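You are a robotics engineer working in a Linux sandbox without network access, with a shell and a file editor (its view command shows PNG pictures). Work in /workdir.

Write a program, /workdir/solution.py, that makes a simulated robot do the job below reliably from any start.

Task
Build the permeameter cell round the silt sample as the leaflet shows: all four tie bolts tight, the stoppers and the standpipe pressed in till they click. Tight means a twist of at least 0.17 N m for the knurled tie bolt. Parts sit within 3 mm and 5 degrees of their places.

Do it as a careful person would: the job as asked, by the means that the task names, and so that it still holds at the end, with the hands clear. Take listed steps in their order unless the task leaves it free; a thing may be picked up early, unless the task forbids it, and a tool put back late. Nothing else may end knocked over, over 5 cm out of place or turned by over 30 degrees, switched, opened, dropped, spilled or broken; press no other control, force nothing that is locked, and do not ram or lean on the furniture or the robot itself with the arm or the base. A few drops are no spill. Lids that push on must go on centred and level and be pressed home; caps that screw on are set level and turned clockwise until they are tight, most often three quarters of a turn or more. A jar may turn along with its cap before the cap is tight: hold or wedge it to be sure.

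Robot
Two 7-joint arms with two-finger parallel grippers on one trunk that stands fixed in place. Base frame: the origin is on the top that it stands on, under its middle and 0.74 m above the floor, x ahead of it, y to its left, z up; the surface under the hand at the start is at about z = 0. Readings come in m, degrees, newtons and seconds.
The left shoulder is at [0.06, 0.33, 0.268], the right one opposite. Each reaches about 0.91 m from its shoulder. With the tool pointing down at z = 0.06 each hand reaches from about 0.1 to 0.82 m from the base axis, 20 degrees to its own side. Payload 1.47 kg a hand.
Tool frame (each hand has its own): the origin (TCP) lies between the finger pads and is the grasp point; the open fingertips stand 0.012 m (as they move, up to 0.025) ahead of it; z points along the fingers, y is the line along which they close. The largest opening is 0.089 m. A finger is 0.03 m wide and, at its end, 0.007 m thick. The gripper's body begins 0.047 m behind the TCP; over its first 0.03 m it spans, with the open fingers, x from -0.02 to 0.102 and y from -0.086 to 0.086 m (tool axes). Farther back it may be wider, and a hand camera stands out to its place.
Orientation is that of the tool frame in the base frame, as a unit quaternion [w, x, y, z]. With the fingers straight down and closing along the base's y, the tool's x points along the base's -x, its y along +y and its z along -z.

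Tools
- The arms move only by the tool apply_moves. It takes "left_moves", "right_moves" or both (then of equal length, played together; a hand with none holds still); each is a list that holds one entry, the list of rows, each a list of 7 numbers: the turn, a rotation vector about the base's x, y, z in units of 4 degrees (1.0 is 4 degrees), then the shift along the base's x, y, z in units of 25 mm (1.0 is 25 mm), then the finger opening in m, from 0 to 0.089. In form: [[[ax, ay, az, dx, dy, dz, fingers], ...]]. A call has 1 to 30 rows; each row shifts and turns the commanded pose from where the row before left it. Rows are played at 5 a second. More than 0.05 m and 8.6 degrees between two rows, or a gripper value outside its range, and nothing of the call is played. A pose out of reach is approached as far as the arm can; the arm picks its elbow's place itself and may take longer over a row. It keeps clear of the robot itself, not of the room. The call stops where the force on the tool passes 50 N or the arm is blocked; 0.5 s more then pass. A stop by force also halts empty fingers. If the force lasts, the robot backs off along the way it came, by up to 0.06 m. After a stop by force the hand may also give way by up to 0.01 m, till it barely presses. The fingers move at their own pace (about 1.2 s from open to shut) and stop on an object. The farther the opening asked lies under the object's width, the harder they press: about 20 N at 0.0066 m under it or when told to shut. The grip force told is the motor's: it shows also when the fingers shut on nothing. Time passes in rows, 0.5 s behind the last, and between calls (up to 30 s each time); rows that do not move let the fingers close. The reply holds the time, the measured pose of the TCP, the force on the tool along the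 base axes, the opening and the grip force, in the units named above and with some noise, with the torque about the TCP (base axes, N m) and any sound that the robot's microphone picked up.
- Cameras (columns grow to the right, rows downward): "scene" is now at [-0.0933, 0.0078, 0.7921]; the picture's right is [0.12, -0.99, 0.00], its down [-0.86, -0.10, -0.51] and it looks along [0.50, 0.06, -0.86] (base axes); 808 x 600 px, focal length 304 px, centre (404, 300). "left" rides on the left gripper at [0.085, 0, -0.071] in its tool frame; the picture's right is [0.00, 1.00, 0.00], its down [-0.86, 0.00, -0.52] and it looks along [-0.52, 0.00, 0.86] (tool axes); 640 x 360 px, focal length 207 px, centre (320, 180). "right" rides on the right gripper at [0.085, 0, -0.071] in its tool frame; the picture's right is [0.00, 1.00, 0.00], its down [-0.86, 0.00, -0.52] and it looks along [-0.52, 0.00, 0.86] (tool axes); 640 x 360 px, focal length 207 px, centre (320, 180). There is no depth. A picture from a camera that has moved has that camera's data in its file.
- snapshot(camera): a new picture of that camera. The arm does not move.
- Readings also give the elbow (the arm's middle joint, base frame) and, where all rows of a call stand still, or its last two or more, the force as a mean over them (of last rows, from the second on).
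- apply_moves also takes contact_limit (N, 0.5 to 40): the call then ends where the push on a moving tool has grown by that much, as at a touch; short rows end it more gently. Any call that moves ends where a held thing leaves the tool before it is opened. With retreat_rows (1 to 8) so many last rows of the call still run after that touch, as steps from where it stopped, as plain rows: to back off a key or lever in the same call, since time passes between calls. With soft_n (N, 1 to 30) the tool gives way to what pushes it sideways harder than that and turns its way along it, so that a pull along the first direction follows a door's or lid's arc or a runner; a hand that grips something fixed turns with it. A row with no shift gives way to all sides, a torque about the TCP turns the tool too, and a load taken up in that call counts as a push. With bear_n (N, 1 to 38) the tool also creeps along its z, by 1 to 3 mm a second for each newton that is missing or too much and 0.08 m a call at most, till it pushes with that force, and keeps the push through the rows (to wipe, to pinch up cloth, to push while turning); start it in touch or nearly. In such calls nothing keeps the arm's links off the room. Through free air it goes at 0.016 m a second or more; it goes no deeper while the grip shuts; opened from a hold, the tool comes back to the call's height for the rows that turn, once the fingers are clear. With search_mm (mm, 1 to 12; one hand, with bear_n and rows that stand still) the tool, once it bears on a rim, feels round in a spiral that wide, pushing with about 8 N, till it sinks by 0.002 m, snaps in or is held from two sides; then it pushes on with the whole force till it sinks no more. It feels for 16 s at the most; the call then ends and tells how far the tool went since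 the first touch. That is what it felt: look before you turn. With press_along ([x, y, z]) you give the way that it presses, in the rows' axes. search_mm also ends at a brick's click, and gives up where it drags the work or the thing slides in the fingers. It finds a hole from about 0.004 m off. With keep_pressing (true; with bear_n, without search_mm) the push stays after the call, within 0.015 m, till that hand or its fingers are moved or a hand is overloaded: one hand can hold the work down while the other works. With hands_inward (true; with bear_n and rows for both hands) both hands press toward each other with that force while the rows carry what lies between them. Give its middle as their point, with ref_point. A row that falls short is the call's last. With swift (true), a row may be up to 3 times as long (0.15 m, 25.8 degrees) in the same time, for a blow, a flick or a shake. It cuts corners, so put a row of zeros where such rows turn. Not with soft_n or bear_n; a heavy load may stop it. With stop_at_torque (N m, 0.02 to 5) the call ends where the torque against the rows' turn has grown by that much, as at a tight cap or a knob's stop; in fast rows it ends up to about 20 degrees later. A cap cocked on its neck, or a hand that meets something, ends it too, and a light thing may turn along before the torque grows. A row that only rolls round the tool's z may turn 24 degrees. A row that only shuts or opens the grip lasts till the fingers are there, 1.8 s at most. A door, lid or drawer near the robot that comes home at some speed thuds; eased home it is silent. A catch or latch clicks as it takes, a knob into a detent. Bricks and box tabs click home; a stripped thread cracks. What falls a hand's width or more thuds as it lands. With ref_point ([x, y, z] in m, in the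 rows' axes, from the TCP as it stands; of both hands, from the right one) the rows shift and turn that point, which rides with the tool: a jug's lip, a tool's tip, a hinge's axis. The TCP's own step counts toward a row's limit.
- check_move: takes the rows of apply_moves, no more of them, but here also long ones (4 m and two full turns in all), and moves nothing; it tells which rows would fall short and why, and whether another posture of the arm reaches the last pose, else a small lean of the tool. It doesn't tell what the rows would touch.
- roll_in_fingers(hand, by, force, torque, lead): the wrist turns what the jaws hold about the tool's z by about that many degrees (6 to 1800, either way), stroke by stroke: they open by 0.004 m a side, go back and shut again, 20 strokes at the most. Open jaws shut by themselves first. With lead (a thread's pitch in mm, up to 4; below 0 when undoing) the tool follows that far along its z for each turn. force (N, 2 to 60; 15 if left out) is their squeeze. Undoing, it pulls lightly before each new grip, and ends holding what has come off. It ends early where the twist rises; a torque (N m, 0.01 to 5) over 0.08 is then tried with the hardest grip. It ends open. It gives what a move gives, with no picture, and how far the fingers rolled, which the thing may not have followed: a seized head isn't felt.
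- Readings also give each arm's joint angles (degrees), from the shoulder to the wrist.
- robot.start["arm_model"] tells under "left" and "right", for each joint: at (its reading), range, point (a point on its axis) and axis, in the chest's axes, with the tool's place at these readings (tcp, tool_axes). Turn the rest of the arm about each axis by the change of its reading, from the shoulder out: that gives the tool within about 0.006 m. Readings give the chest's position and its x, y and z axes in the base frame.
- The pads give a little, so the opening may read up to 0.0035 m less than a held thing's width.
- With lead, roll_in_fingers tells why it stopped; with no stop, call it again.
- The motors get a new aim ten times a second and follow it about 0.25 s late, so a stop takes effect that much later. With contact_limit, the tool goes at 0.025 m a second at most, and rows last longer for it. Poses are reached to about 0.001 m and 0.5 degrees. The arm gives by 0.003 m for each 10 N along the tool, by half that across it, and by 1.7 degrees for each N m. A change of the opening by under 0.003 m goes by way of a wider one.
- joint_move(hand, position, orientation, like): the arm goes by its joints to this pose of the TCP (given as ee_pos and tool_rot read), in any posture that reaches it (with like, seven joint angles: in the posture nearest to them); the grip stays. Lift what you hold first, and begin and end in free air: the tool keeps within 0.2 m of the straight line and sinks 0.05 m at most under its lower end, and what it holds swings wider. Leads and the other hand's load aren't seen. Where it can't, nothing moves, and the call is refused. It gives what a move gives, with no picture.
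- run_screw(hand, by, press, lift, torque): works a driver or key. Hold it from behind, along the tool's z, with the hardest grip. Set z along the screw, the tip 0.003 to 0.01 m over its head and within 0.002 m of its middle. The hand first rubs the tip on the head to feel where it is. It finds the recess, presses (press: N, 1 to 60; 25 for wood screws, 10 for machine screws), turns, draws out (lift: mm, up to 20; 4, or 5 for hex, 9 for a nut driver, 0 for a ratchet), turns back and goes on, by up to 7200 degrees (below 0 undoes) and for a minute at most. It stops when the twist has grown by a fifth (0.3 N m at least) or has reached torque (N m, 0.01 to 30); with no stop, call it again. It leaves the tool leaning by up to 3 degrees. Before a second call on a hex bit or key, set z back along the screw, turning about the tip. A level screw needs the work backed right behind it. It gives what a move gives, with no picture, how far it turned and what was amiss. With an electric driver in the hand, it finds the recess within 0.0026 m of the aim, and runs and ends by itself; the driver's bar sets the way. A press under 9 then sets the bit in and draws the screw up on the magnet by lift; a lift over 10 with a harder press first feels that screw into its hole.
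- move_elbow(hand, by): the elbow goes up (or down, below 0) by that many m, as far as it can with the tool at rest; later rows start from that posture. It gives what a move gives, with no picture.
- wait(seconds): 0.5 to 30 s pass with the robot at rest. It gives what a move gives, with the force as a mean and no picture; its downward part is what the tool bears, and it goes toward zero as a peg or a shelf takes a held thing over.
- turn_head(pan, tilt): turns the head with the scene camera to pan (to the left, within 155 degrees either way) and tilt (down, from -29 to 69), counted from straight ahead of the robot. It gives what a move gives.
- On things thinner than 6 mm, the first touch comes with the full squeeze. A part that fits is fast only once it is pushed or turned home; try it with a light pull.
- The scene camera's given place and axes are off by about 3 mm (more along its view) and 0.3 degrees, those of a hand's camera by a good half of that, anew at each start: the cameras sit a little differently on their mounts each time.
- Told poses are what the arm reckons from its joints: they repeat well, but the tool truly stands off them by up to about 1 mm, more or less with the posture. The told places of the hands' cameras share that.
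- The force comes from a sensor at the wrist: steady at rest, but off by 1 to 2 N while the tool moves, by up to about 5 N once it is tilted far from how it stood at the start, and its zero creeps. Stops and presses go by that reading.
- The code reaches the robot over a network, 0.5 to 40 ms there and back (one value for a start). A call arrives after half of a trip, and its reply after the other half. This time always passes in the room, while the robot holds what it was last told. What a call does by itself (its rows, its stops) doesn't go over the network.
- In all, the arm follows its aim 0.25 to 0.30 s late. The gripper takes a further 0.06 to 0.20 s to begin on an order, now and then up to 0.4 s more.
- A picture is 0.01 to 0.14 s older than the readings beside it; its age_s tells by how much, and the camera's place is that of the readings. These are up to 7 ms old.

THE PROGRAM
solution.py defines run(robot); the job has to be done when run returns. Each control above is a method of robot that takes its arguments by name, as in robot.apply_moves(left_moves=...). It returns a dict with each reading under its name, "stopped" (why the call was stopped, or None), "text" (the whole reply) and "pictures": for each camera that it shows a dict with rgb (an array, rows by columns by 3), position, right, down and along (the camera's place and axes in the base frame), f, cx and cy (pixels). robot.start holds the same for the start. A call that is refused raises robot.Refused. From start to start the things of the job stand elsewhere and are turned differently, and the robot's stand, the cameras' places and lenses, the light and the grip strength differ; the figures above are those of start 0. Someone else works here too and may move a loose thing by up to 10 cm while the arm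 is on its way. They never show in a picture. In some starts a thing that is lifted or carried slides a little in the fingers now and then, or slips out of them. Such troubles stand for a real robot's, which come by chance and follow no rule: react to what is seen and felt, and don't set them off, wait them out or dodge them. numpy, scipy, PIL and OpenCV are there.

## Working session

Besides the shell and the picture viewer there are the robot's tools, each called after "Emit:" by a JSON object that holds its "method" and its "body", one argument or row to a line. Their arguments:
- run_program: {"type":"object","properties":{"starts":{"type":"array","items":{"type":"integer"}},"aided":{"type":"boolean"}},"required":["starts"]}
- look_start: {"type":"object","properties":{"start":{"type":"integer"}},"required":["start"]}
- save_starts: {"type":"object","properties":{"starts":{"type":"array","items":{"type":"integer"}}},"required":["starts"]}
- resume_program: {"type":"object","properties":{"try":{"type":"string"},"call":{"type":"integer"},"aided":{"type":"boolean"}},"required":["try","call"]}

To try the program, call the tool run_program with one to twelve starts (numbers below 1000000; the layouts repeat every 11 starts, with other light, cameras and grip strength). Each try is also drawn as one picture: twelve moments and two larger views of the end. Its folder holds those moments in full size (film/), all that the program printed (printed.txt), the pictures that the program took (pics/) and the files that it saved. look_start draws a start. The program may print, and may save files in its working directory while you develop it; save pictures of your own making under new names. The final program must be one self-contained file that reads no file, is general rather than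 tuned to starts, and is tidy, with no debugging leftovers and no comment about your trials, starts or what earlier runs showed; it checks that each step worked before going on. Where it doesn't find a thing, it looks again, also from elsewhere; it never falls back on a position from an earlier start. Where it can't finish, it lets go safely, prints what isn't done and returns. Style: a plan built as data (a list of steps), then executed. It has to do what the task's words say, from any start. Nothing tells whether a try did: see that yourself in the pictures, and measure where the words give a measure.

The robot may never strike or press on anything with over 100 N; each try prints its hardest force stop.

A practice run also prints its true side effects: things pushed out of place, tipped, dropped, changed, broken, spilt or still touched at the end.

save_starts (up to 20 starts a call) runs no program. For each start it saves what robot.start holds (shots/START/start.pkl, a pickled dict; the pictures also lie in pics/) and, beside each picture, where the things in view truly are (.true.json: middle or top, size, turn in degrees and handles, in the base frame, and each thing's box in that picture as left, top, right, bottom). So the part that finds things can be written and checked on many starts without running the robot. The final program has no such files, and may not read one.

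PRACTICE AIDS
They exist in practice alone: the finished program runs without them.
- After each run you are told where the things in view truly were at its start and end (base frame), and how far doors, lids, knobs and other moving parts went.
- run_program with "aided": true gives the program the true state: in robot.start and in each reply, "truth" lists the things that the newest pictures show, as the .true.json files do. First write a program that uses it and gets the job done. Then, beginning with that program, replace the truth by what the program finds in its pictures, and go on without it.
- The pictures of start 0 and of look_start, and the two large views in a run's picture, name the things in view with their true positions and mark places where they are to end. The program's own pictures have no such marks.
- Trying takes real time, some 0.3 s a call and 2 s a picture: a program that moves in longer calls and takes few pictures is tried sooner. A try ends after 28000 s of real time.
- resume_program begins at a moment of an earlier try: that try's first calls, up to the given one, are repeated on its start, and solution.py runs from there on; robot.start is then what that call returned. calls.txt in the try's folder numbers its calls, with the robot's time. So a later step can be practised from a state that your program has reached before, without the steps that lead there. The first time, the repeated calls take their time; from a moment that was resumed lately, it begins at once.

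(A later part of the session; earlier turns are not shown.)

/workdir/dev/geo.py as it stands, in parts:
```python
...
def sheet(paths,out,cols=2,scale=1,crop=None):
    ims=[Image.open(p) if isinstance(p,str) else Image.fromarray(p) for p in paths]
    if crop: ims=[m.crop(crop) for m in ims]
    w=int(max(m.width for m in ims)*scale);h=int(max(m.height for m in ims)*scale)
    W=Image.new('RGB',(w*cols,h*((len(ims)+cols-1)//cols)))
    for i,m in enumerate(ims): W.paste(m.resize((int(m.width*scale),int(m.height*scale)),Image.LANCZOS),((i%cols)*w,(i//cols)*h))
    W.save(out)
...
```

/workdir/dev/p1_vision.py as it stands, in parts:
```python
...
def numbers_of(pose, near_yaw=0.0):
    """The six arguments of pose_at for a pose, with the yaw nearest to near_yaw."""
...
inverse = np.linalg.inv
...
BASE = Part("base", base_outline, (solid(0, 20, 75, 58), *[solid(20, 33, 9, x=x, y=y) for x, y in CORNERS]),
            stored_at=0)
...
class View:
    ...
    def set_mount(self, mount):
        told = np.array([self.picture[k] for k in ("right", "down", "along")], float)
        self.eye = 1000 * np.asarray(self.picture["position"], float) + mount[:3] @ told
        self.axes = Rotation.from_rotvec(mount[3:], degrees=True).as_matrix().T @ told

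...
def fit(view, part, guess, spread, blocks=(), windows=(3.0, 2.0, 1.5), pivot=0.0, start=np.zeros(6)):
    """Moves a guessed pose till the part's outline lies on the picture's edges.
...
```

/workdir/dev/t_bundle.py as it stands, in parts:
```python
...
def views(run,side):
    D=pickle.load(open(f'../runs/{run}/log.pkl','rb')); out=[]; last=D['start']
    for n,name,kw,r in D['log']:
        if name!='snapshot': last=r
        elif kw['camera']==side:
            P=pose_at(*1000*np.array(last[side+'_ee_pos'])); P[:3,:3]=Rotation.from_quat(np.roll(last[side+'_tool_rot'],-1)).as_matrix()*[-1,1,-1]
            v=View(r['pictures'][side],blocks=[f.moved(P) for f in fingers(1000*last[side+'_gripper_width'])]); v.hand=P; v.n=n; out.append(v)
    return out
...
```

Emit:
{"method": "run_program", "body": {
  "starts": [11,12,13,14,15,16,17,18,19,20,21],
  "aided": true
}}

```text
start 11: the program ran to its end; ended at 55 s after 29 calls; force stops 0; side effects: none; picture: runs/017_start11/film.png
truly, at the start (base frame, m): permeameter base middle [0.477, -0.078, 0.017], turned 107.0 degrees; porous stone middle [0.592, -0.291, 0.011], turned 85.0 degrees; rubber gasket middle [0.514, -0.285, 0.015], turned 85.0 degrees; sample ring middle [0.433, -0.278, 0.032], turned 85.0 degrees; porous stone middle [0.584, -0.395, 0.011], turned 85.0 degrees; rubber gasket middle [0.506, -0.389, 0.015], turned 85.0 degrees; cell spring middle [0.424, -0.382, 0.021], turned 85.0 degrees; cell collar middle [0.351, -0.324, 0.026], turned 85.0 degrees; cell head plate middle [0.583, 0.177, 0.023], turned 90.0 degrees; bolt bush middle [0.493, 0.096, 0.013], turned 90.0 degrees; bolt bush middle [0.493, 0.15, 0.013], turned 90.0 degrees; bolt bush middle [0.493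, 0.204, 0.013], turned 90.0 degrees; bolt bush middle [0.493, 0.258, 0.013], turned 90.0 degrees; knurled tie bolt middle [0.359, 0.097, 0.078], turned 90.0 degrees; knurled tie bolt middle [0.359, 0.151, 0.078], turned 90.0 degrees; knurled tie bolt middle [0.359, 0.205, 0.078], turned 90.0 degrees
truly, at the end (base frame, m): permeameter base middle [0.477, -0.078, 0.017], turned 107.0 degrees; porous stone middle [0.592, -0.291, 0.011], turned 85.0 degrees; rubber gasket middle [0.514, -0.285, 0.015], turned 85.0 degrees; sample ring middle [0.433, -0.278, 0.032], turned 85.0 degrees; porous stone middle [0.584, -0.395, 0.011], turned 85.0 degrees; rubber gasket middle [0.506, -0.389, 0.015], turned 85.0 degrees; cell spring middle [0.424, -0.382, 0.021], turned 85.0 degrees; cell collar middle [0.351, -0.324, 0.026], turned 85.0 degrees; cell head plate middle [0.583, 0.177, 0.023], turned 90.0 degrees; bolt bush middle [0.493, 0.096, 0.013], turned 90.0 degrees; bolt bush middle [0.493, 0.15, 0.013], turned 90.0 degrees; bolt bush middle [0.493, 0.204, 0.013], turned 90.0 degrees; bolt bush middle [0.493, 0.258, 0.013], turned 90.0 degrees; knurled tie bolt middle [0.359, 0.097, 0.078], turned 90.0 degrees; knurled tie bolt middle [0.359, 0.151, 0.078], turned 90.0 degrees; knurled tie bolt middle [0.359, 0.205, 0.078], turned 90.0 degrees

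start 12: the program ran to its end; ended at 54 s after 29 calls; force stops 0; side effects: none; picture: runs/017_start12/film.png
truly, at the start (base frame, m): permeameter base middle [0.515, -0.032, 0.017], turned 64.0 degrees; porous stone middle [0.594, -0.262, 0.011], turned 87.0 degrees; rubber gasket middle [0.516, -0.258, 0.015], turned 87.0 degrees; sample ring middle [0.434, -0.254, 0.032], turned 87.0 degrees; porous stone middle [0.589, -0.366, 0.011], turned 87.0 degrees; rubber gasket middle [0.511, -0.362, 0.015], turned 87.0 degrees; cell spring middle [0.429, -0.358, 0.021], turned 87.0 degrees; cell collar middle [0.354, -0.302, 0.026], turned 87.0 degrees; cell head plate middle [0.575, 0.238, 0.023], turned 88.0 degrees; bolt bush middle [0.483, 0.16, 0.013], turned 88.0 degrees; bolt bush middle [0.485, 0.214, 0.013], turned 88.0 degrees; bolt bush middle [0.486, 0.268, 0.013], turned 88.0 degrees; bolt bush middle [0.488, 0.322, 0.013], turned 88.0 degrees; knurled tie bolt middle [0.349, 0.164, 0.078], turned 88.0 degrees; knurled tie bolt middle [0.351, 0.218, 0.078], turned 88.0 degrees; knurled tie bolt middle [0.352, 0.272, 0.078], turned 88.0 degrees
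truly, at the end (base frame, m): permeameter base middle [0.515, -0.032, 0.017], turned 64.0 degrees; porous stone middle [0.594, -0.262, 0.011], turned 87.0 degrees; rubber gasket middle [0.516, -0.258, 0.015], turned 87.0 degrees; sample ring middle [0.434, -0.254, 0.032], turned 87.0 degrees; porous stone middle [0.589, -0.366, 0.011], turned 87.0 degrees; rubber gasket middle [0.511, -0.362, 0.015], turned 87.0 degrees; cell spring middle [0.429, -0.358, 0.021], turned 87.0 degrees; cell collar middle [0.354, -0.302, 0.026], turned 87.0 degrees; cell head plate middle [0.575, 0.238, 0.023], turned 88.0 degrees; bolt bush middle [0.483, 0.16, 0.013], turned 88.0 degrees; bolt bush middle [0.485, 0.214, 0.013], turned 88.0 degrees; bolt bush middle [0.486, 0.268, 0.013], turned 88.0 degrees; bolt bush middle [0.488, 0.322, 0.013], turned 88.0 degrees; knurled tie bolt middle [0.349, 0.164, 0.078], turned 88.0 degrees; knurled tie bolt middle [0.351, 0.218, 0.078], turned 88.0 degrees; knurled tie bolt middle [0.352, 0.272, 0.078], turned 88.0 degrees

start 13: the program ran to its end; ended at 54 s after 29 calls; force stops 0; side effects: none; picture: runs/017_start13/film.png
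truly, at the start (base frame, m): permeameter base middle [0.511, -0.05, 0.017], turned 60.0 degrees; porous stone middle [0.595, -0.308, 0.011], turned 84.0 degrees; rubber gasket middle [0.518, -0.299, 0.015], turned 84.0 degrees; sample ring middle [0.436, -0.29, 0.032], turned 84.0 degrees; porous stone middle [0.584, -0.411, 0.011], turned 84.0 degrees; rubber gasket middle [0.506, -0.403, 0.015], turned 84.0 degrees; cell spring middle [0.425, -0.394, 0.021], turned 84.0 degrees; cell collar middle [0.353, -0.334, 0.026], turned 84.0 degrees; cell head plate middle [0.575, 0.259, 0.023], turned 84.0 degrees; bolt bush middle [0.477, 0.188, 0.013], turned 84.0 degrees; bolt bush middle [0.483, 0.241, 0.013], turned 84.0 degrees; bolt bush middle [0.488, 0.295, 0.013], turned 84.0 degrees; bolt bush middle [0.494, 0.349, 0.013], turned 84.0 degrees; knurled tie bolt middle [0.344, 0.201, 0.078], turned 84.0 degrees; knurled tie bolt middle [0.35, 0.255, 0.078], turned 84.0 degrees; knurled tie bolt middle [0.355, 0.309, 0.078], turned 84.0 degrees
truly, at the end (base frame, m): permeameter base middle [0.511, -0.05, 0.017], turned 60.0 degrees; porous stone middle [0.595, -0.308, 0.011], turned 84.0 degrees; rubber gasket middle [0.518, -0.299, 0.015], turned 84.0 degrees; sample ring middle [0.436, -0.29, 0.032], turned 84.0 degrees; porous stone middle [0.584, -0.411, 0.011], turned 84.0 degrees; rubber gasket middle [0.506, -0.403, 0.015], turned 84.0 degrees; cell spring middle [0.425, -0.394, 0.021], turned 84.0 degrees; cell collar middle [0.353, -0.334, 0.026], turned 84.0 degrees; cell head plate middle [0.575, 0.259, 0.023], turned 84.0 degrees; bolt bush middle [0.477, 0.188, 0.013], turned 84.0 degrees; bolt bush middle [0.483, 0.241, 0.013], turned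 84.0 degrees; bolt bush middle [0.488, 0.295, 0.013], turned 84.0 degrees; bolt bush middle [0.494, 0.349, 0.013], turned 84.0 degrees; knurled tie bolt middle [0.344, 0.201, 0.078], turned 84.0 degrees; knurled tie bolt middle [0.35, 0.255, 0.078], turned 84.0 degrees; knurled tie bolt middle [0.355, 0.309, 0.078], turned 84.0 degrees

start 14: the program ran to its end; ended at 54 s after 29 calls; force stops 0; side effects: none; picture: runs/017_start14/film.png
truly, at the start (base frame, m): permeameter base middle [0.468, 0.097, 0.017], turned 86.0 degrees; porous stone middle [0.593, -0.153, 0.011], turned 87.0 degrees; rubber gasket middle [0.515, -0.149, 0.015], turned 87.0 degrees; sample ring middle [0.433, -0.144, 0.032], turned 87.0 degrees; porous stone middle [0.587, -0.257, 0.011], turned 87.0 degrees; rubber gasket middle [0.509, -0.253, 0.015], turned 87.0 degrees; cell spring middle [0.427, -0.248, 0.021], turned 87.0 degrees; cell collar middle [0.352, -0.192, 0.026], turned 87.0 degrees; cell head plate middle [0.569, 0.345, 0.023], turned 90.0 degrees; bolt bush middle [0.48, 0.264, 0.013], turned 90.0 degrees; bolt bush middle [0.479, 0.318, 0.013], turned 90.0 degrees; bolt bush middle [0.479, 0.372, 0.013], turned 90.0 degrees; bolt bush middle [0.479, 0.426, 0.013], turned 90.0 degrees; knurled tie bolt middle [0.346, 0.264, 0.078], turned 90.0 degrees; knurled tie bolt middle [0.345, 0.318, 0.078], turned 90.0 degrees; knurled tie bolt middle [0.345, 0.372, 0.078], turned 90.0 degrees
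truly, at the end (base frame, m): permeameter base middle [0.468, 0.097, 0.017], turned 86.0 degrees; porous stone middle [0.593, -0.153, 0.011], turned 87.0 degrees; rubber gasket middle [0.515, -0.149, 0.015], turned 87.0 degrees; sample ring middle [0.433, -0.144, 0.032], turned 87.0 degrees; porous stone middle [0.587, -0.257, 0.011], turned 87.0 degrees; rubber gasket middle [0.509, -0.253, 0.015], turned 87.0 degrees; cell spring middle [0.427, -0.248, 0.021], turned 87.0 degrees; cell collar middle [0.352, -0.192, 0.026], turned 87.0 degrees; cell head plate middle [0.569, 0.345, 0.023], turned 90.0 degrees; bolt bush middle [0.48, 0.264, 0.013], turned 90.0 degrees; bolt bush middle [0.479, 0.318, 0.013], turned 90.0 degrees; bolt bush middle [0.479, 0.372, 0.013], turned 90.0 degrees; bolt bush middle [0.479, 0.426, 0.013], turned 90.0 degrees; knurled tie bolt middle [0.346, 0.264, 0.078], turned 90.0 degrees; knurled tie bolt middle [0.345, 0.318, 0.078], turned 90.0 degrees; knurled tie bolt middle [0.345, 0.372, 0.078], turned 90.0 degrees

start 15: the program ran to its end; ended at 55 s after 29 calls; force stops 0; side effects: none; picture: runs/017_start15/film.png
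truly, at the start (base frame, m): permeameter base middle [0.405, -0.064, 0.017], turned 85.0 degrees; porous stone middle [0.588, -0.244, 0.011], turned 91.0 degrees; rubber gasket middle [0.51, -0.246, 0.015], turned 91.0 degrees; sample ring middle [0.428, -0.248, 0.032], turned 91.0 degrees; porous stone middle [0.591, -0.348, 0.011], turned 91.0 degrees; rubber gasket middle [0.513, -0.35, 0.015], turned 91.0 degrees; cell spring middle [0.431, -0.352, 0.021], turned 91.0 degrees; cell collar middle [0.352, -0.302, 0.026], turned 91.0 degrees; cell head plate middle [0.585, 0.193, 0.023], turned 90.0 degrees; bolt bush middle [0.495, 0.112, 0.013], turned 90.0 degrees; bolt bush middle [0.495, 0.166, 0.013], turned 90.0 degrees; bolt bush middle [0.494, 0.22, 0.013], turned 90.0 degrees; bolt bush middle [0.494, 0.274, 0.013], turned 90.0 degrees; knurled tie bolt middle [0.361, 0.111, 0.078], turned 90.0 degrees; knurled tie bolt middle [0.361, 0.165, 0.078], turned 90.0 degrees; knurled tie bolt middle [0.36, 0.219, 0.078], turned 90.0 degrees
truly, at the end (base frame, m): permeameter base middle [0.405, -0.064, 0.017], turned 85.0 degrees; porous stone middle [0.588, -0.244, 0.011], turned 91.0 degrees; rubber gasket middle [0.51, -0.246, 0.015], turned 91.0 degrees; sample ring middle [0.428, -0.248, 0.032], turned 91.0 degrees; porous stone middle [0.591, -0.348, 0.011], turned 91.0 degrees; rubber gasket middle [0.513, -0.35, 0.015], turned 91.0 degrees; cell spring middle [0.431, -0.352, 0.021], turned 91.0 degrees; cell collar middle [0.352, -0.302, 0.026], turned 91.0 degrees; cell head plate middle [0.585, 0.193, 0.023], turned 90.0 degrees; bolt bush middle [0.495, 0.112, 0.013], turned 90.0 degrees; bolt bush middle [0.495, 0.166, 0.013], turned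 90.0 degrees; bolt bush middle [0.494, 0.22, 0.013], turned 90.0 degrees; bolt bush middle [0.494, 0.274, 0.013], turned 90.0 degrees; knurled tie bolt middle [0.361, 0.111, 0.078], turned 90.0 degrees; knurled tie bolt middle [0.361, 0.165, 0.078], turned 90.0 degrees; knurled tie bolt middle [0.36, 0.219, 0.078], turned 90.0 degrees

start 16: the program ran to its end; ended at 54 s after 29 calls; force stops 0; side effects: none; picture: runs/017_start16/film.png
truly, at the start (base frame, m): permeameter base middle [0.473, 0.179, 0.017], turned 102.0 degrees; porous stone middle [0.577, -0.027, 0.011], turned 91.0 degrees; rubber gasket middle [0.499, -0.028, 0.015], turned 91.0 degrees; sample ring middle [0.417, -0.029, 0.032], turned 91.0 degrees; porous stone middle [0.578, -0.131, 0.011], turned 91.0 degrees; rubber gasket middle [0.5, -0.132, 0.015], turned 91.0 degrees; cell spring middle [0.418, -0.133, 0.021], turned 91.0 degrees; cell collar middle [0.339, -0.082, 0.026], turned 91.0 degrees; cell head plate middle [0.567, 0.419, 0.023], turned 91.0 degrees; bolt bush middle [0.478, 0.336, 0.013], turned 91.0 degrees; bolt bush middle [0.477, 0.39, 0.013], turned 91.0 degrees; bolt bush middle [0.476, 0.444, 0.013], turned 91.0 degrees; bolt bush middle [0.475, 0.498, 0.013], turned 91.0 degrees; knurled tie bolt middle [0.344, 0.334, 0.078], turned 91.0 degrees; knurled tie bolt middle [0.343, 0.388, 0.078], turned 91.0 degrees; knurled tie bolt middle [0.342, 0.442, 0.078], turned 91.0 degrees
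truly, at the end (base frame, m): permeameter base middle [0.473, 0.179, 0.017], turned 102.0 degrees; porous stone middle [0.577, -0.027, 0.011], turned 91.0 degrees; rubber gasket middle [0.499, -0.028, 0.015], turned 91.0 degrees; sample ring middle [0.417, -0.029, 0.032], turned 91.0 degrees; porous stone middle [0.578, -0.131, 0.011], turned 91.0 degrees; rubber gasket middle [0.5, -0.132, 0.015], turned 91.0 degrees; cell spring middle [0.418, -0.133, 0.021], turned 91.0 degrees; cell collar middle [0.339, -0.082, 0.026], turned 91.0 degrees; cell head plate middle [0.567, 0.419, 0.023], turned 91.0 degrees; bolt bush middle [0.478, 0.336, 0.013], turned 91.0 degrees; bolt bush middle [0.477, 0.39, 0.013], turned 91.0 degrees; bolt bush middle [0.476, 0.444, 0.013], turned 91.0 degrees; bolt bush middle [0.475, 0.498, 0.013], turned 91.0 degrees; knurled tie bolt middle [0.344, 0.334, 0.078], turned 91.0 degrees; knurled tie bolt middle [0.343, 0.388, 0.078], turned 91.0 degrees; knurled tie bolt middle [0.342, 0.442, 0.078], turned 91.0 degrees

start 17: the program ran to its end; ended at 54 s after 29 calls; force stops 0; side effects: none; picture: runs/017_start17/film.png
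truly, at the start (base frame, m): permeameter base middle [0.492, 0.055, 0.017], turned 57.0 degrees; porous stone middle [0.598, -0.169, 0.011], turned 89.0 degrees; rubber gasket middle [0.52, -0.168, 0.015], turned 89.0 degrees; sample ring middle [0.438, -0.167, 0.032], turned 89.0 degrees; porous stone middle [0.596, -0.273, 0.011], turned 89.0 degrees; rubber gasket middle [0.518, -0.272, 0.015], turned 89.0 degrees; cell spring middle [0.436, -0.271, 0.021], turned 89.0 degrees; cell collar middle [0.359, -0.217, 0.026], turned 89.0 degrees; cell head plate middle [0.576, 0.367, 0.023], turned 86.0 degrees; bolt bush middle [0.481, 0.293, 0.013], turned 86.0 degrees; bolt bush middle [0.484, 0.347, 0.013], turned 86.0 degrees; bolt bush middle [0.488, 0.401, 0.013], turned 86.0 degrees; bolt bush middle [0.492, 0.454, 0.013], turned 86.0 degrees; knurled tie bolt middle [0.347, 0.302, 0.078], turned 86.0 degrees; knurled tie bolt middle [0.351, 0.356, 0.078], turned 86.0 degrees; knurled tie bolt middle [0.354, 0.41, 0.078], turned 86.0 degrees
truly, at the end (base frame, m): permeameter base middle [0.492, 0.055, 0.017], turned 57.0 degrees; porous stone middle [0.598, -0.169, 0.011], turned 89.0 degrees; rubber gasket middle [0.52, -0.168, 0.015], turned 89.0 degrees; sample ring middle [0.438, -0.167, 0.032], turned 89.0 degrees; porous stone middle [0.596, -0.273, 0.011], turned 89.0 degrees; rubber gasket middle [0.518, -0.272, 0.015], turned 89.0 degrees; cell spring middle [0.436, -0.271, 0.021], turned 89.0 degrees; cell collar middle [0.359, -0.217, 0.026], turned 89.0 degrees; cell head plate middle [0.576, 0.367, 0.023], turned 86.0 degrees; bolt bush middle [0.481, 0.293, 0.013], turned 86.0 degrees; bolt bush middle [0.484, 0.347, 0.013], turned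 86.0 degrees; bolt bush middle [0.488, 0.401, 0.013], turned 86.0 degrees; bolt bush middle [0.492, 0.454, 0.013], turned 86.0 degrees; knurled tie bolt middle [0.347, 0.302, 0.078], turned 86.0 degrees; knurled tie bolt middle [0.351, 0.356, 0.078], turned 86.0 degrees; knurled tie bolt middle [0.354, 0.41, 0.078], turned 86.0 degrees

start 18: the program ran to its end; ended at 54 s after 29 calls; force stops 0; side effects: none; picture: runs/017_start18/film.png
truly, at the start (base frame, m): permeameter base middle [0.428, -0.026, 0.017], turned 72.0 degrees; porous stone middle [0.588, -0.284, 0.011], turned 86.0 degrees; rubber gasket middle [0.51, -0.278, 0.015], turned 86.0 degrees; sample ring middle [0.428, -0.273, 0.032], turned 86.0 degrees; porous stone middle [0.581, -0.387, 0.011], turned 86.0 degrees; rubber gasket middle [0.503, -0.382, 0.015], turned 86.0 degrees; cell spring middle [0.421, -0.376, 0.021], turned 86.0 degrees; cell collar middle [0.347, -0.319, 0.026], turned 86.0 degrees; cell head plate middle [0.571, 0.245, 0.023], turned 86.0 degrees; bolt bush middle [0.475, 0.171, 0.013], turned 86.0 degrees; bolt bush middle [0.479, 0.225, 0.013], turned 86.0 degrees; bolt bush middle [0.483, 0.278, 0.013], turned 86.0 degrees; bolt bush middle [0.487, 0.332, 0.013], turned 86.0 degrees; knurled tie bolt middle [0.341, 0.181, 0.078], turned 86.0 degrees; knurled tie bolt middle [0.345, 0.235, 0.078], turned 86.0 degrees; knurled tie bolt middle [0.35, 0.289, 0.078], turned 86.0 degrees
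truly, at the end (base frame, m): permeameter base middle [0.428, -0.026, 0.017], turned 72.0 degrees; porous stone middle [0.588, -0.284, 0.011], turned 86.0 degrees; rubber gasket middle [0.51, -0.278, 0.015], turned 86.0 degrees; sample ring middle [0.428, -0.273, 0.032], turned 86.0 degrees; porous stone middle [0.581, -0.387, 0.011], turned 86.0 degrees; rubber gasket middle [0.503, -0.382, 0.015], turned 86.0 degrees; cell spring middle [0.421, -0.376, 0.021], turned 86.0 degrees; cell collar middle [0.347, -0.319, 0.026], turned 86.0 degrees; cell head plate middle [0.571, 0.245, 0.023], turned 86.0 degrees; bolt bush middle [0.475, 0.171, 0.013], turned 86.0 degrees; bolt bush middle [0.479, 0.225, 0.013], turned 86.0 degrees; bolt bush middle [0.483, 0.278, 0.013], turned 86.0 degrees; bolt bush middle [0.487, 0.332, 0.013], turned 86.0 degrees; knurled tie bolt middle [0.341, 0.181, 0.078], turned 86.0 degrees; knurled tie bolt middle [0.345, 0.235, 0.078], turned 86.0 degrees; knurled tie bolt middle [0.35, 0.289, 0.078], turned 86.0 degrees

start 19: the program ran to its end; ended at 54 s after 29 calls; force stops 0; side effects: none; picture: runs/017_start19/film.png
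truly, at the start (base frame, m): permeameter base middle [0.453, -0.074, 0.017], turned 71.0 degrees; porous stone middle [0.588, -0.299, 0.011], turned 91.0 degrees; rubber gasket middle [0.51, -0.301, 0.015], turned 91.0 degrees; sample ring middle [0.428, -0.303, 0.032], turned 91.0 degrees; porous stone middle [0.591, -0.403, 0.011], turned 91.0 degrees; rubber gasket middle [0.513, -0.405, 0.015], turned 91.0 degrees; cell spring middle [0.431, -0.407, 0.021], turned 91.0 degrees; cell collar middle [0.352, -0.357, 0.026], turned 91.0 degrees; cell head plate middle [0.575, 0.265, 0.023], turned 89.0 degrees; bolt bush middle [0.483, 0.186, 0.013], turned 89.0 degrees; bolt bush middle [0.484, 0.24, 0.013], turned 89.0 degrees; bolt bush middle [0.485, 0.294, 0.013], turned 89.0 degrees; bolt bush middle [0.487, 0.348, 0.013], turned 89.0 degrees; knurled tie bolt middle [0.349, 0.189, 0.078], turned 89.0 degrees; knurled tie bolt middle [0.35, 0.243, 0.078], turned 89.0 degrees; knurled tie bolt middle [0.351, 0.297, 0.078], turned 89.0 degrees
truly, at the end (base frame, m): permeameter base middle [0.453, -0.074, 0.017], turned 71.0 degrees; porous stone middle [0.588, -0.299, 0.011], turned 91.0 degrees; rubber gasket middle [0.51, -0.301, 0.015], turned 91.0 degrees; sample ring middle [0.428, -0.303, 0.032], turned 91.0 degrees; porous stone middle [0.591, -0.403, 0.011], turned 91.0 degrees; rubber gasket middle [0.513, -0.405, 0.015], turned 91.0 degrees; cell spring middle [0.431, -0.407, 0.021], turned 91.0 degrees; cell collar middle [0.352, -0.357, 0.026], turned 91.0 degrees; cell head plate middle [0.575, 0.265, 0.023], turned 89.0 degrees; bolt bush middle [0.483, 0.186, 0.013], turned 89.0 degrees; bolt bush middle [0.484, 0.24, 0.013], turned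 89.0 degrees; bolt bush middle [0.485, 0.294, 0.013], turned 89.0 degrees; bolt bush middle [0.487, 0.348, 0.013], turned 89.0 degrees; knurled tie bolt middle [0.349, 0.189, 0.078], turned 89.0 degrees; knurled tie bolt middle [0.35, 0.243, 0.078], turned 89.0 degrees; knurled tie bolt middle [0.351, 0.297, 0.078], turned 89.0 degrees

start 20: the program ran to its end; ended at 54 s after 29 calls; force stops 0; side effects: none; picture: runs/017_start20/film.png
truly, at the start (base frame, m): permeameter base middle [0.415, -0.042, 0.017], turned 72.0 degrees; porous stone middle [0.586, -0.263, 0.011], turned 93.0 degrees; rubber gasket middle [0.508, -0.267, 0.015], turned 93.0 degrees; sample ring middle [0.426, -0.271, 0.032], turned 93.0 degrees; porous stone middle [0.591, -0.367, 0.011], turned 93.0 degrees; rubber gasket middle [0.513, -0.371, 0.015], turned 93.0 degrees; cell spring middle [0.431, -0.375, 0.021], turned 93.0 degrees; cell collar middle [0.35, -0.326, 0.026], turned 93.0 degrees; cell head plate middle [0.57, 0.205, 0.023], turned 90.0 degrees; bolt bush middle [0.481, 0.124, 0.013], turned 90.0 degrees; bolt bush middle [0.48, 0.178, 0.013], turned 90.0 degrees; bolt bush middle [0.48, 0.232, 0.013], turned 90.0 degrees; bolt bush middle [0.48, 0.286, 0.013], turned 90.0 degrees; knurled tie bolt middle [0.347, 0.123, 0.078], turned 90.0 degrees; knurled tie bolt middle [0.346, 0.177, 0.078], turned 90.0 degrees; knurled tie bolt middle [0.346, 0.231, 0.078], turned 90.0 degrees
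truly, at the end (base frame, m): permeameter base middle [0.415, -0.042, 0.017], turned 72.0 degrees; porous stone middle [0.586, -0.263, 0.011], turned 93.0 degrees; rubber gasket middle [0.508, -0.267, 0.015], turned 93.0 degrees; sample ring middle [0.426, -0.271, 0.032], turned 93.0 degrees; porous stone middle [0.591, -0.367, 0.011], turned 93.0 degrees; rubber gasket middle [0.513, -0.371, 0.015], turned 93.0 degrees; cell spring middle [0.431, -0.375, 0.021], turned 93.0 degrees; cell collar middle [0.35, -0.326, 0.026], turned 93.0 degrees; cell head plate middle [0.57, 0.205, 0.023], turned 90.0 degrees; bolt bush middle [0.481, 0.124, 0.013], turned 90.0 degrees; bolt bush middle [0.48, 0.178, 0.013], turned 90.0 degrees; bolt bush middle [0.48, 0.232, 0.013], turned 90.0 degrees; bolt bush middle [0.48, 0.286, 0.013], turned 90.0 degrees; knurled tie bolt middle [0.347, 0.123, 0.078], turned 90.0 degrees; knurled tie bolt middle [0.346, 0.177, 0.078], turned 90.0 degrees; knurled tie bolt middle [0.346, 0.231, 0.078], turned 90.0 degrees

start 21: the program ran to its end; ended at 54 s after 29 calls; force stops 0; side effects: none; picture: runs/017_start21/film.png
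truly, at the start (base frame, m): permeameter base middle [0.444, 0.059, 0.017], turned 83.0 degrees; porous stone middle [0.581, -0.184, 0.011], turned 91.0 degrees; rubber gasket middle [0.504, -0.185, 0.015], turned 91.0 degrees; sample ring middle [0.422, -0.187, 0.032], turned 91.0 degrees; porous stone middle [0.584, -0.288, 0.011], turned 91.0 degrees; rubber gasket middle [0.506, -0.289, 0.015], turned 91.0 degrees; cell spring middle [0.424, -0.291, 0.021], turned 91.0 degrees; cell collar middle [0.345, -0.241, 0.026], turned 91.0 degrees; cell head plate middle [0.557, 0.336, 0.023], turned 90.0 degrees; bolt bush middle [0.467, 0.255, 0.013], turned 90.0 degrees; bolt bush middle [0.467, 0.309, 0.013], turned 90.0 degrees; bolt bush middle [0.467, 0.363, 0.013], turned 90.0 degrees; bolt bush middle [0.467, 0.417, 0.013], turned 90.0 degrees; knurled tie bolt middle [0.333, 0.255, 0.078], turned 90.0 degrees; knurled tie bolt middle [0.333, 0.309, 0.078], turned 90.0 degrees; knurled tie bolt middle [0.333, 0.363, 0.078], turned 90.0 degrees
truly, at the end (base frame, m): permeameter base middle [0.444, 0.059, 0.017], turned 83.0 degrees; porous stone middle [0.581, -0.184, 0.011], turned 91.0 degrees; rubber gasket middle [0.504, -0.185, 0.015], turned 91.0 degrees; sample ring middle [0.422, -0.187, 0.032], turned 91.0 degrees; porous stone middle [0.584, -0.288, 0.011], turned 91.0 degrees; rubber gasket middle [0.506, -0.289, 0.015], turned 91.0 degrees; cell spring middle [0.424, -0.291, 0.021], turned 91.0 degrees; cell collar middle [0.345, -0.241, 0.026], turned 91.0 degrees; cell head plate middle [0.557, 0.336, 0.023], turned 90.0 degrees; bolt bush middle [0.467, 0.255, 0.013], turned 90.0 degrees; bolt bush middle [0.467, 0.309, 0.013], turned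 90.0 degrees; bolt bush middle [0.467, 0.363, 0.013], turned 90.0 degrees; bolt bush middle [0.467, 0.417, 0.013], turned 90.0 degrees; knurled tie bolt middle [0.333, 0.255, 0.078], turned 90.0 degrees; knurled tie bolt middle [0.333, 0.309, 0.078], turned 90.0 degrees; knurled tie bolt middle [0.333, 0.363, 0.078], turned 90.0 degrees
```

```bash
cd /workdir; for s in 11 12 13 14 15 16 17 18 19 20 21; do stat -c '%n %y' runs/017_start$s/log.pkl; done; cd dev; cat > t_tmp.py <<'E'
from t_bundle import *
from geo import sheet
ims=[]
for s in (12,17):
    for side in ('left','right'):
        W=views(f'017_start{s}',side); ims+=[w.picture['rgb'] for w in W[3:]]
sheet(ims,'../pics/s1.png',cols=3,scale=0.85)
for s in range(11,22):
    D=pickle.load(open(f'../runs/017_start{s}/log.pkl','rb'))
    T={}
    for n,name,kw,r in D['log']:
        for t in (r.get('truth') or []) if isinstance(r.get('truth'),list) else (r.get('truth') or {}).get('things',[]):
            if t['name']=='permeameter base': T=t
    print(s,[ (k,m.round(2).tolist(),numbers_of(b,90)[[0,1,3]].round(1).tolist()) for k,(m,b) in D['states'].items()],T['centre'],T['yaw'])
print(D['log'][-1][3]['truth'])
E
python3 t_tmp.py
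```

```text
runs/017_start11/log.pkl 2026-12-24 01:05:19.547810572 +0000
runs/017_start12/log.pkl 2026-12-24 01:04:58.467809802 +0000
runs/017_start13/log.pkl 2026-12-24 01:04:58.803809814 +0000
runs/017_start14/log.pkl 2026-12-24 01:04:58.467809802 +0000
runs/017_start15/log.pkl 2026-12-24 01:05:00.547809878 +0000
runs/017_start16/log.pkl 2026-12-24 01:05:23.943810733 +0000
runs/017_start17/log.pkl 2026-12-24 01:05:40.987811356 +0000
runs/017_start18/log.pkl 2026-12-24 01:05:21.623810648 +0000
runs/017_start19/log.pkl 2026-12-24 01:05:46.915811572 +0000
runs/017_start20/log.pkl 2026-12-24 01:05:48.020570407 +0000
runs/017_start21/log.pkl 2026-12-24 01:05:18.293002669 +0000
11 [('left', [-6.23, 3.59, -1.66, 0.69, 1.3, -0.01], [479.7, -90.0, 107.1]), ('right', [0.21, -0.86, 0.34, 0.02, 0.02, -0.0], [480.1, -87.9, 106.4])] [0.477, -0.078, 0.017] 107.0
12 [('left', [0.05, 0.15, -0.91, 0.02, 0.04, -0.0], [510.1, -41.7, 64.3]), ('right', [-0.67, 0.33, -0.14, 0.05, 0.06, -0.01], [509.4, -41.7, 64.3])] [0.515, -0.032, 0.017] 64.0
13 [('left', [-0.26, 0.17, 0.73, 0.02, 0.01, 0.0], [505.4, -59.6, 60.0]), ('right', [0.43, 1.04, -1.26, -0.01, 0.03, 0.0], [505.4, -60.4, 60.0])] [0.511, -0.05, 0.017] 60.0
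14 [('left', [2.25, 2.7, 2.46, 0.0, 0.04, -0.0], [467.2, 85.2, 86.1]), ('right', [0.4, 0.58, -0.46, -0.0, 0.02, -0.0], [467.6, 84.6, 86.0])] [0.468, 0.097, 0.017] 86.0
15 [('left', [-0.47, 0.03, -2.0, 0.05, 0.14, -0.0], [403.6, -75.0, 265.3]), ('right', [-1.47, -0.18, 0.58, 0.03, 0.02, -0.0], [403.7, -76.2, 265.2])] [0.405, -0.064, 0.017] 85.0
16 [('left', [-2.51, 0.41, -0.05, 0.19, 0.01, 0.0], [475.0, 168.6, -78.2]), ('right', [-0.36, -0.52, -2.67, 0.06, 0.07, 0.0], [475.2, 168.7, -78.1])] [0.473, 0.179, 0.017] 102.0
17 [('left', [-0.05, -1.06, -2.43, 0.2, 0.02, -0.0], [487.0, 45.6, 236.8]), ('right', [0.01, 0.98, 0.53, -0.0, 0.07, -0.0], [485.7, 46.4, 236.8])] [0.492, 0.055, 0.017] 57.0
18 [('left', [-0.84, 0.41, -0.5, 0.03, -0.02, -0.0], [425.1, -36.9, 72.1]), ('right', [0.25, 0.67, 3.37, -0.05, 0.02, -0.0], [424.1, -36.0, 72.3])] [0.428, -0.026, 0.017] 72.0
19 [('left', [0.93, 1.32, 0.49, 0.04, 0.01, -0.0], [449.2, -84.9, 71.1]), ('right', [-1.73, 1.37, -0.48, 0.05, -0.02, -0.01], [449.9, -84.5, 71.1])] [0.453, -0.074, 0.017] 71.0
20 [('left', [0.32, 0.98, -0.3, 0.02, 0.06, -0.01], [411.3, -52.9, 71.7]), ('right', [-0.79, 0.24, 1.66, 0.04, 0.02, -0.0], [412.0, -53.1, 71.8])] [0.415, -0.042, 0.017] 72.0
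21 [('left', [1.56, -1.1, -2.12, 0.02, 0.26, -0.01], [442.5, 47.8, 82.3]), ('right', [0.22, 1.85, -2.49, 0.08, 0.03, -0.0], [442.2, 47.8, 82.5])] [0.444, 0.059, 0.017] 83.0
[{'name': 'permeameter base', 'centre': [0.444, 0.059, 0.017], 'size': [0.172, 0.116, 0.033], 'yaw': 83.0, 'tilt': 0, 'foot_top_z': [0.0, 0.033]}, {'name': 'porous stone', 'centre': [0.581, -0.184, 0.011], 'size': [0.044, 0.044, 0.013], 'yaw': 91.0, 'tilt': 0, 'foot_top_z': [0.004, 0.017]}, {'name': 'rubber gasket', 'centre': [0.504, -0.185, 0.015], 'size': [0.058, 0.058, 0.005], 'yaw': 91.0, 'tilt': 0, 'foot_top_z': [0.012, 0.017]}, {'name': 'sample ring', 'centre': [0.422, -0.187, 0.032], 'size': [0.054, 0.054, 0.056], 'yaw': 91.0, 'tilt': 0, 'foot_top_z': [0.004, 0.06]}, {'name': 'porous stone', 'centre': [0.584, -0.288, 0.011], 'size': [0.044, 0.044, 0.013], 'yaw': 91.0, 'tilt': 0, 'foot_top_z': [0.004, 0.017]}, {'name': 'rubber gasket', 'centre': [0.506, -0.289, 0.015], 'size': [0.058, 0.058, 0.005], 'yaw': 91.0, 'tilt': 0, 'foot_top_z': [0.012, 0.017]}, {'name': 'cell spring', 'centre': [0.424, -0.291, 0.021], 'size': [0.034, 0.034, 0.034], 'yaw': 91.0, 'tilt': 0, 'foot_top_z': [0.004, 0.038]}, {'name': 'cell collar', 'centre': [0.345, -0.241, 0.026], 'size': [0.058, 0.058, 0.044], 'yaw': 91.0, 'tilt': 0, 'foot_top_z': [0.004, 0.048]}, {'name': 'cell head plate', 'centre': [0.557, 0.336, 0.023], 'size': [0.116, 0.092, 0.037], 'yaw': 90.0, 'tilt': 0, 'foot_top_z': [0.004, 0.041]}, {'name': 'bolt bush', 'centre': [0.467, 0.255, 0.013], 'size': [0.019, 0.019, 0.013], 'yaw': 90.0, 'tilt': 0, 'foot_top_z': [0.006, 0.019]}, {'name': 'bolt bush', 'centre': [0.467, 0.309, 0.013], 'size': [0.019, 0.019, 0.013], 'yaw': 90.0, 'tilt': 0, 'foot_top_z': [0.006, 0.019]}, {'name': 'bolt bush', 'centre': [0.467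, 0.363, 0.013], 'size': [0.019, 0.019, 0.013], 'yaw': 90.0, 'tilt': 0, 'foot_top_z': [0.006, 0.019]}, {'name': 'bolt bush', 'centre': [0.467, 0.417, 0.013], 'size': [0.019, 0.019, 0.013], 'yaw': 90.0, 'tilt': 0, 'foot_top_z': [0.006, 0.019]}, {'name': 'knurled tie bolt', 'centre': [0.333, 0.255, 0.078], 'size': [0.025, 0.025, 0.148], 'yaw': 90.0, 'tilt': 0, 'foot_top_z': [0.004, 0.152]}, {'name': 'knurled tie bolt', 'centre': [0.333, 0.309, 0.078], 'size': [0.025, 0.025, 0.148], 'yaw': 90.0, 'tilt': 0, 'foot_top_z': [0.004, 0.152]}, {'name': 'knurled tie bolt', 'centre': [0.333, 0.363, 0.078], 'size': [0.025, 0.025, 0.148], 'yaw': 90.0, 'tilt': 0, 'foot_top_z': [0.004, 0.152]}]
```

View /workdir/pics/s1.png

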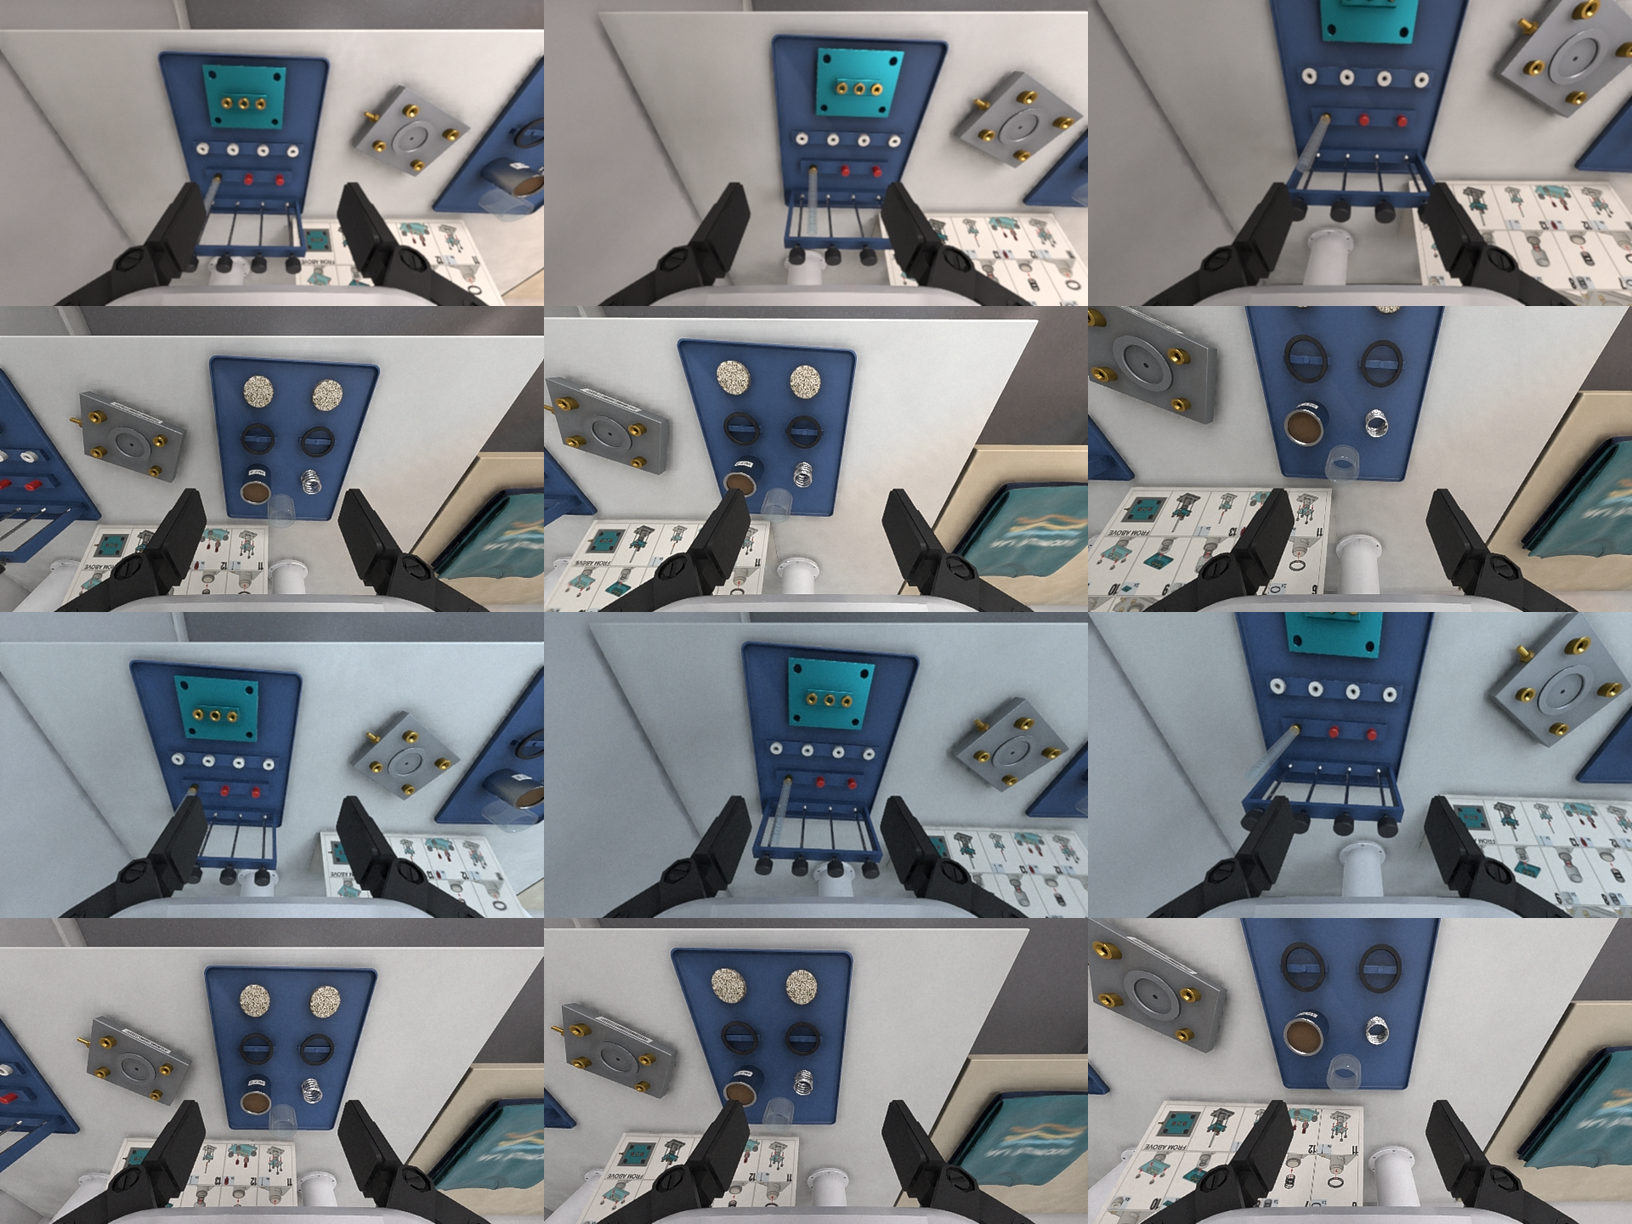

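```bash
cd /workdir/dev; cut -c1-200 ../runs/017_start11/trace.txt | head -16; cat > t_tmp.py <<'E'
from t_bundle import *
from geo import sheet
ims=[]
for s in range(11,22):
  D=pickle.load(open(f'../runs/017_start{s}/log.pkl','rb'))
  for side in ('left','right'):
    W=views(f'017_start{s}',side); m,b=D['states'][side]
    for v in W: v.set_mount(m)
    F=[fit(v,BASE,b,(5,5,5,5,0,0),windows=(4,3,2,1.5)) for v in W]
    print(s,side,' '.join('%s %.2f'%(numbers_of(inverse(b)@f.pose)[:4].round(1).tolist(),f.match) for f in F))
    if s==11 and side=='left': sheet([w.picture['rgb'] for w in W[:3]],'../pics/s1.png',cols=3,scale=0.85)
E
python3 t_tmp.py
```

```text
1 t6 l apply 24  [479.4, 230.6, 330.2, 180.1, -0.2, 0.1] F [-0.1, -0.1, -0.2] Tz 0.0 w 88.8 g 0.0 
2 t11 r apply 24  [481.5, -428.9, 330.2, 180.1, 0.1, -0.1] F [0.1, -0.1, 0.0] Tz 0.0 w 88.8 g 0.0 
3 t14 l apply 12  [554.8, -99.7, 209.4, 180.0, 0.0, 0.1] F [0.5, -0.1, -0.4] Tz 0.0 w 88.8 g 0.1 
4 snap left pic 1
5 t18 l apply 15  [485.3, -71.0, 141.9, 269.9, 0.0, 0.2] F [0.0, -0.4, -0.1] Tz 0.01 w 88.8 g 0.0 
6 snap left pic 2
7 t23 l apply 26  [484.8, -128.5, 141.6, 90.2, 0.1, -0.2] F [-0.1, 0.2, -0.3] Tz 0.0 w 88.8 g 0.0 
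8 snap left pic 3
9 t25 l apply 3  [484.5, -128.1, 239.3, 90.2, 0.1, 0.1] F [0.3, 0.3, -0.5] Tz 0.0 w 88.8 g 0.1 
10 t28 l apply 15  [560.6, 150.1, 220.5, 180.0, 0.1, -0.2] F [-0.3, -0.7, -0.2] Tz 0.0 w 88.8 g 0.1 
11 snap left pic 4
12 t30 l apply 6  [540.9, 249.6, 220.2, 180.0, 0.1, -0.2] F [0.3, 0.2, -0.4] Tz 0.0 w 88.8 g 0.0 
13 snap left pic 5
14 t32 l apply 6  [439.6, 200.4, 220.5, 180.1, -0.3, 0.2] F [0.6, -0.3, -0.6] Tz 0.0 w 88.8 g 0.0 
15 snap left pic 6
16 t34 l apply 5  [480.3, 240.0, 330.5, 180.0, 0.0, 0.2] F [0.1, -0.2, -0.5] Tz 0.01 w 88.8 g 0.1 
11 left [0.8, 1.1, -0.9, -0.2] 0.96 [0.2, -0.3, 0.5, 0.0] 0.94 [3.9, -1.4, 0.9, 0.0] 0.99 [-0.7, -3.2, 5.6, -0.2] 0.97 [0.2, -5.1, 8.5, -0.1] 0.85 [1.0, -4.9, 8.9, 0.1] 0.87
11 right [0.0, -0.2, 0.1, -0.0] 1.00 [-0.0, 0.0, -0.1, 0.0] 0.96 [-0.1, 0.1, 0.2, -0.0] 1.00 [0.7, -0.3, -1.2, 0.1] 1.00 [1.1, -0.6, -1.3, 0.1] 1.00 [0.4, -1.1, -0.7, 0.1] 1.00
12 left [0.0, 0.5, -0.9, 0.1] 0.90 [0.1, -0.0, -0.1, -0.0] 0.92 [-0.2, -0.1, 0.0, 0.0] 0.98 [-2.5, -0.6, -2.0, 0.0] 1.00 [-3.5, -1.4, -2.8, -0.0] 0.99 [-0.2, -1.3, 0.4, -0.0] 0.87
12 right [0.1, 0.4, -0.1, 0.1] 0.96 [0.1, -0.1, -0.1, -0.0] 0.92 [-0.2, -0.1, 0.0, -0.0] 0.99 [1.1, 1.1, -1.5, -0.0] 0.99 [2.1, 1.8, -2.0, -0.1] 0.99 [1.0, 0.6, -1.3, -0.0] 1.00
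13 left [0.1, -0.0, 0.2, 0.1] 1.00 [0.1, 0.0, 0.1, -0.0] 0.99 [-0.1, -0.0, -0.0, -0.0] 0.99 [-0.8, -0.4, 0.0, -0.0] 1.00 [-0.9, -0.9, -0.2, 0.0] 1.00 [-0.1, -0.6, 0.8, 0.0] 1.00
13 right [0.1, -0.0, -0.0, 0.0] 1.00 [0.1, 0.1, 0.2, -0.1] 1.00 [0.1, 0.1, -0.2, 0.0] 0.99 [1.4, 1.1, -1.0, -0.1] 1.00 [1.7, 1.4, -0.9, -0.1] 1.00 [0.8, 0.1, 0.6, 0.0] 1.00
14 left [0.1, 0.2, -0.4, 0.0] 0.92 [0.4, -0.0, 0.3, 0.1] 0.87 [-0.0, -0.0, -0.1, -0.1] 0.95 [-2.9, 1.0, -1.4, 0.0] 1.00 [-3.6, 0.8, -2.0, 0.1] 0.99 [-2.1, -0.3, -1.0, -0.0] 1.00
14 right [0.1, 0.1, -0.2, 0.1] 0.97 [0.3, 0.0, 0.4, -0.0] 0.92 [0.1, 0.0, -0.4, 0.0] 0.97 [1.7, 0.8, -1.8, -0.2] 1.00 [2.4, 0.4, -1.8, -0.1] 1.00 [1.6, -0.4, -1.0, 0.0] 1.00
15 left [-0.3, -0.8, -0.9, 0.0] 0.98 [-0.1, 0.1, 0.1, 0.0] 0.94 [0.2, -0.0, 0.1, -0.0] 1.00 [2.3, -0.4, -1.4, 0.0] 1.00 [1.9, 0.3, -0.5, -0.0] 1.00 [1.5, 0.8, -0.5, -0.0] 1.00
15 right [-0.2, -0.0, -0.2, 0.0] 0.90 [-0.1, 0.0, 0.1, -0.0] 0.91 [0.1, -0.1, -0.0, 0.0] 0.99 [-2.7, -3.3, -3.7, -0.3] 1.00 [-3.3, -3.0, -3.6, -0.2] 0.98 [-2.1, -1.3, -2.1, -0.0] 1.00
16 left [-0.2, -0.3, -0.0, 0.1] 0.95 [-0.0, 0.1, -0.2, 0.1] 0.92 [0.3, -0.0, 0.2, -0.0] 1.00 [1.1, -1.0, -1.4, 0.1] 1.00 [1.9, -1.2, -1.7, 0.2] 1.00 [1.3, -0.4, -1.1, 0.1] 0.99
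16 right [-0.3, -0.3, -0.5, -0.1] 0.93 [0.0, 0.1, -0.1, 0.0] 0.92 [0.3, -0.1, 0.2, 0.0] 0.99 [-2.1, -0.6, -0.6, 0.1] 1.00 [-2.5, -0.7, -0.3, 0.1] 0.98 [-1.3, 0.1, 0.1, 0.1] 1.00
17 left [-0.0, -0.3, -0.4, 0.0] 0.82 [0.0, 0.1, -0.3, 0.0] 0.87 [0.3, 0.1, 0.3, -0.0] 0.95 [3.0, 0.4, -2.5, -0.2] 0.96 [2.3, 0.9, -2.0, -0.1] 0.89 [2.1, 2.0, -1.3, -0.1] 0.94
17 right [-0.1, -0.3, -0.2, 0.1] 0.98 [-0.1, 0.0, -0.0, -0.0] 0.93 [0.3, 0.1, 0.3, -0.0] 0.98 [-1.0, -1.6, -1.5, 0.0] 1.00 [-1.3, -1.1, -0.6, -0.0] 0.98 [-1.2, -0.5, -0.2, 0.0] 1.00
18 left [-0.1, 0.4, -0.6, 0.1] 0.97 [-0.0, -0.1, -0.4, -0.0] 0.98 [-0.4, -0.1, 0.5, 0.0] 0.98 [-1.7, 1.0, -1.3, 0.0] 1.00 [-3.8, 0.7, -2.3, -0.0] 1.00 [-1.9, -0.1, -1.1, -0.1] 1.00
18 right [0.1, -0.1, -0.4, 0.1] 1.00 [-0.0, 0.0, -0.0, -0.0] 0.99 [-0.2, -0.0, 0.3, -0.0] 1.00 [1.2, 1.1, -0.8, -0.2] 1.00 [1.6, 1.3, -1.0, -0.1] 1.00 [1.4, 0.4, -0.5, -0.1] 1.00
19 left [-0.1, 0.2, 0.0, 0.0] 1.00 [0.1, -0.0, -0.2, 0.0] 0.89 [-0.1, -0.1, 0.2, -0.0] 0.99 [-1.4, -0.1, -1.3, 0.0] 1.00 [-2.4, 0.0, -2.0, -0.0] 1.00 [-0.8, -0.7, -0.9, 0.0] 1.00
19 right [-0.0, 0.2, 0.1, 0.0] 0.99 [0.2, -0.0, -0.0, -0.1] 0.93 [-0.2, -0.1, 0.1, -0.0] 0.98 [1.6, 0.8, -1.5, -0.2] 1.00 [1.8, 0.4, -0.9, -0.0] 1.00 [1.3, -0.4, -0.7, 0.0] 1.00
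20 left [0.1, 0.2, -0.1, 0.0] 0.98 [0.1, -0.0, -0.1, 0.0] 0.91 [-0.2, -0.0, 0.0, 0.0] 0.99 [-2.6, 0.1, -1.5, 0.0] 1.00 [-4.3, 0.5, -2.5, 0.1] 1.00 [-2.2, -0.6, -1.1, -0.0] 0.99
20 right [0.1, 0.2, -0.1, 0.1] 0.94 [0.2, -0.0, 0.1, -0.1] 0.92 [-0.1, -0.0, -0.0, 0.0] 1.00 [1.9, 3.5, -3.3, -0.2] 0.95 [2.1, 2.5, -1.7, -0.0] 1.00 [1.8, 1.1, -0.9, -0.1] 1.00
21 left [0.2, 0.0, -0.1, 0.1] 0.97 [-0.0, -0.1, -0.0, -0.0] 0.95 [-0.1, 0.0, -0.1, -0.0] 0.97 [-2.5, 1.3, -1.0, 0.0] 0.99 [-2.6, 0.9, -0.6, 0.1] 0.99 [-2.0, 0.3, -0.1, 0.0] 1.00
21 right [0.0, 0.5, -0.3, 0.1] 0.97 [0.2, -0.1, 0.1, 0.0] 0.93 [-0.1, -0.0, -0.2, -0.0] 0.99 [2.0, 1.6, -2.0, -0.2] 0.99 [2.2, 1.0, -2.2, 0.0] 1.00 [1.5, 0.4, -1.2, 0.1] 1.00
```

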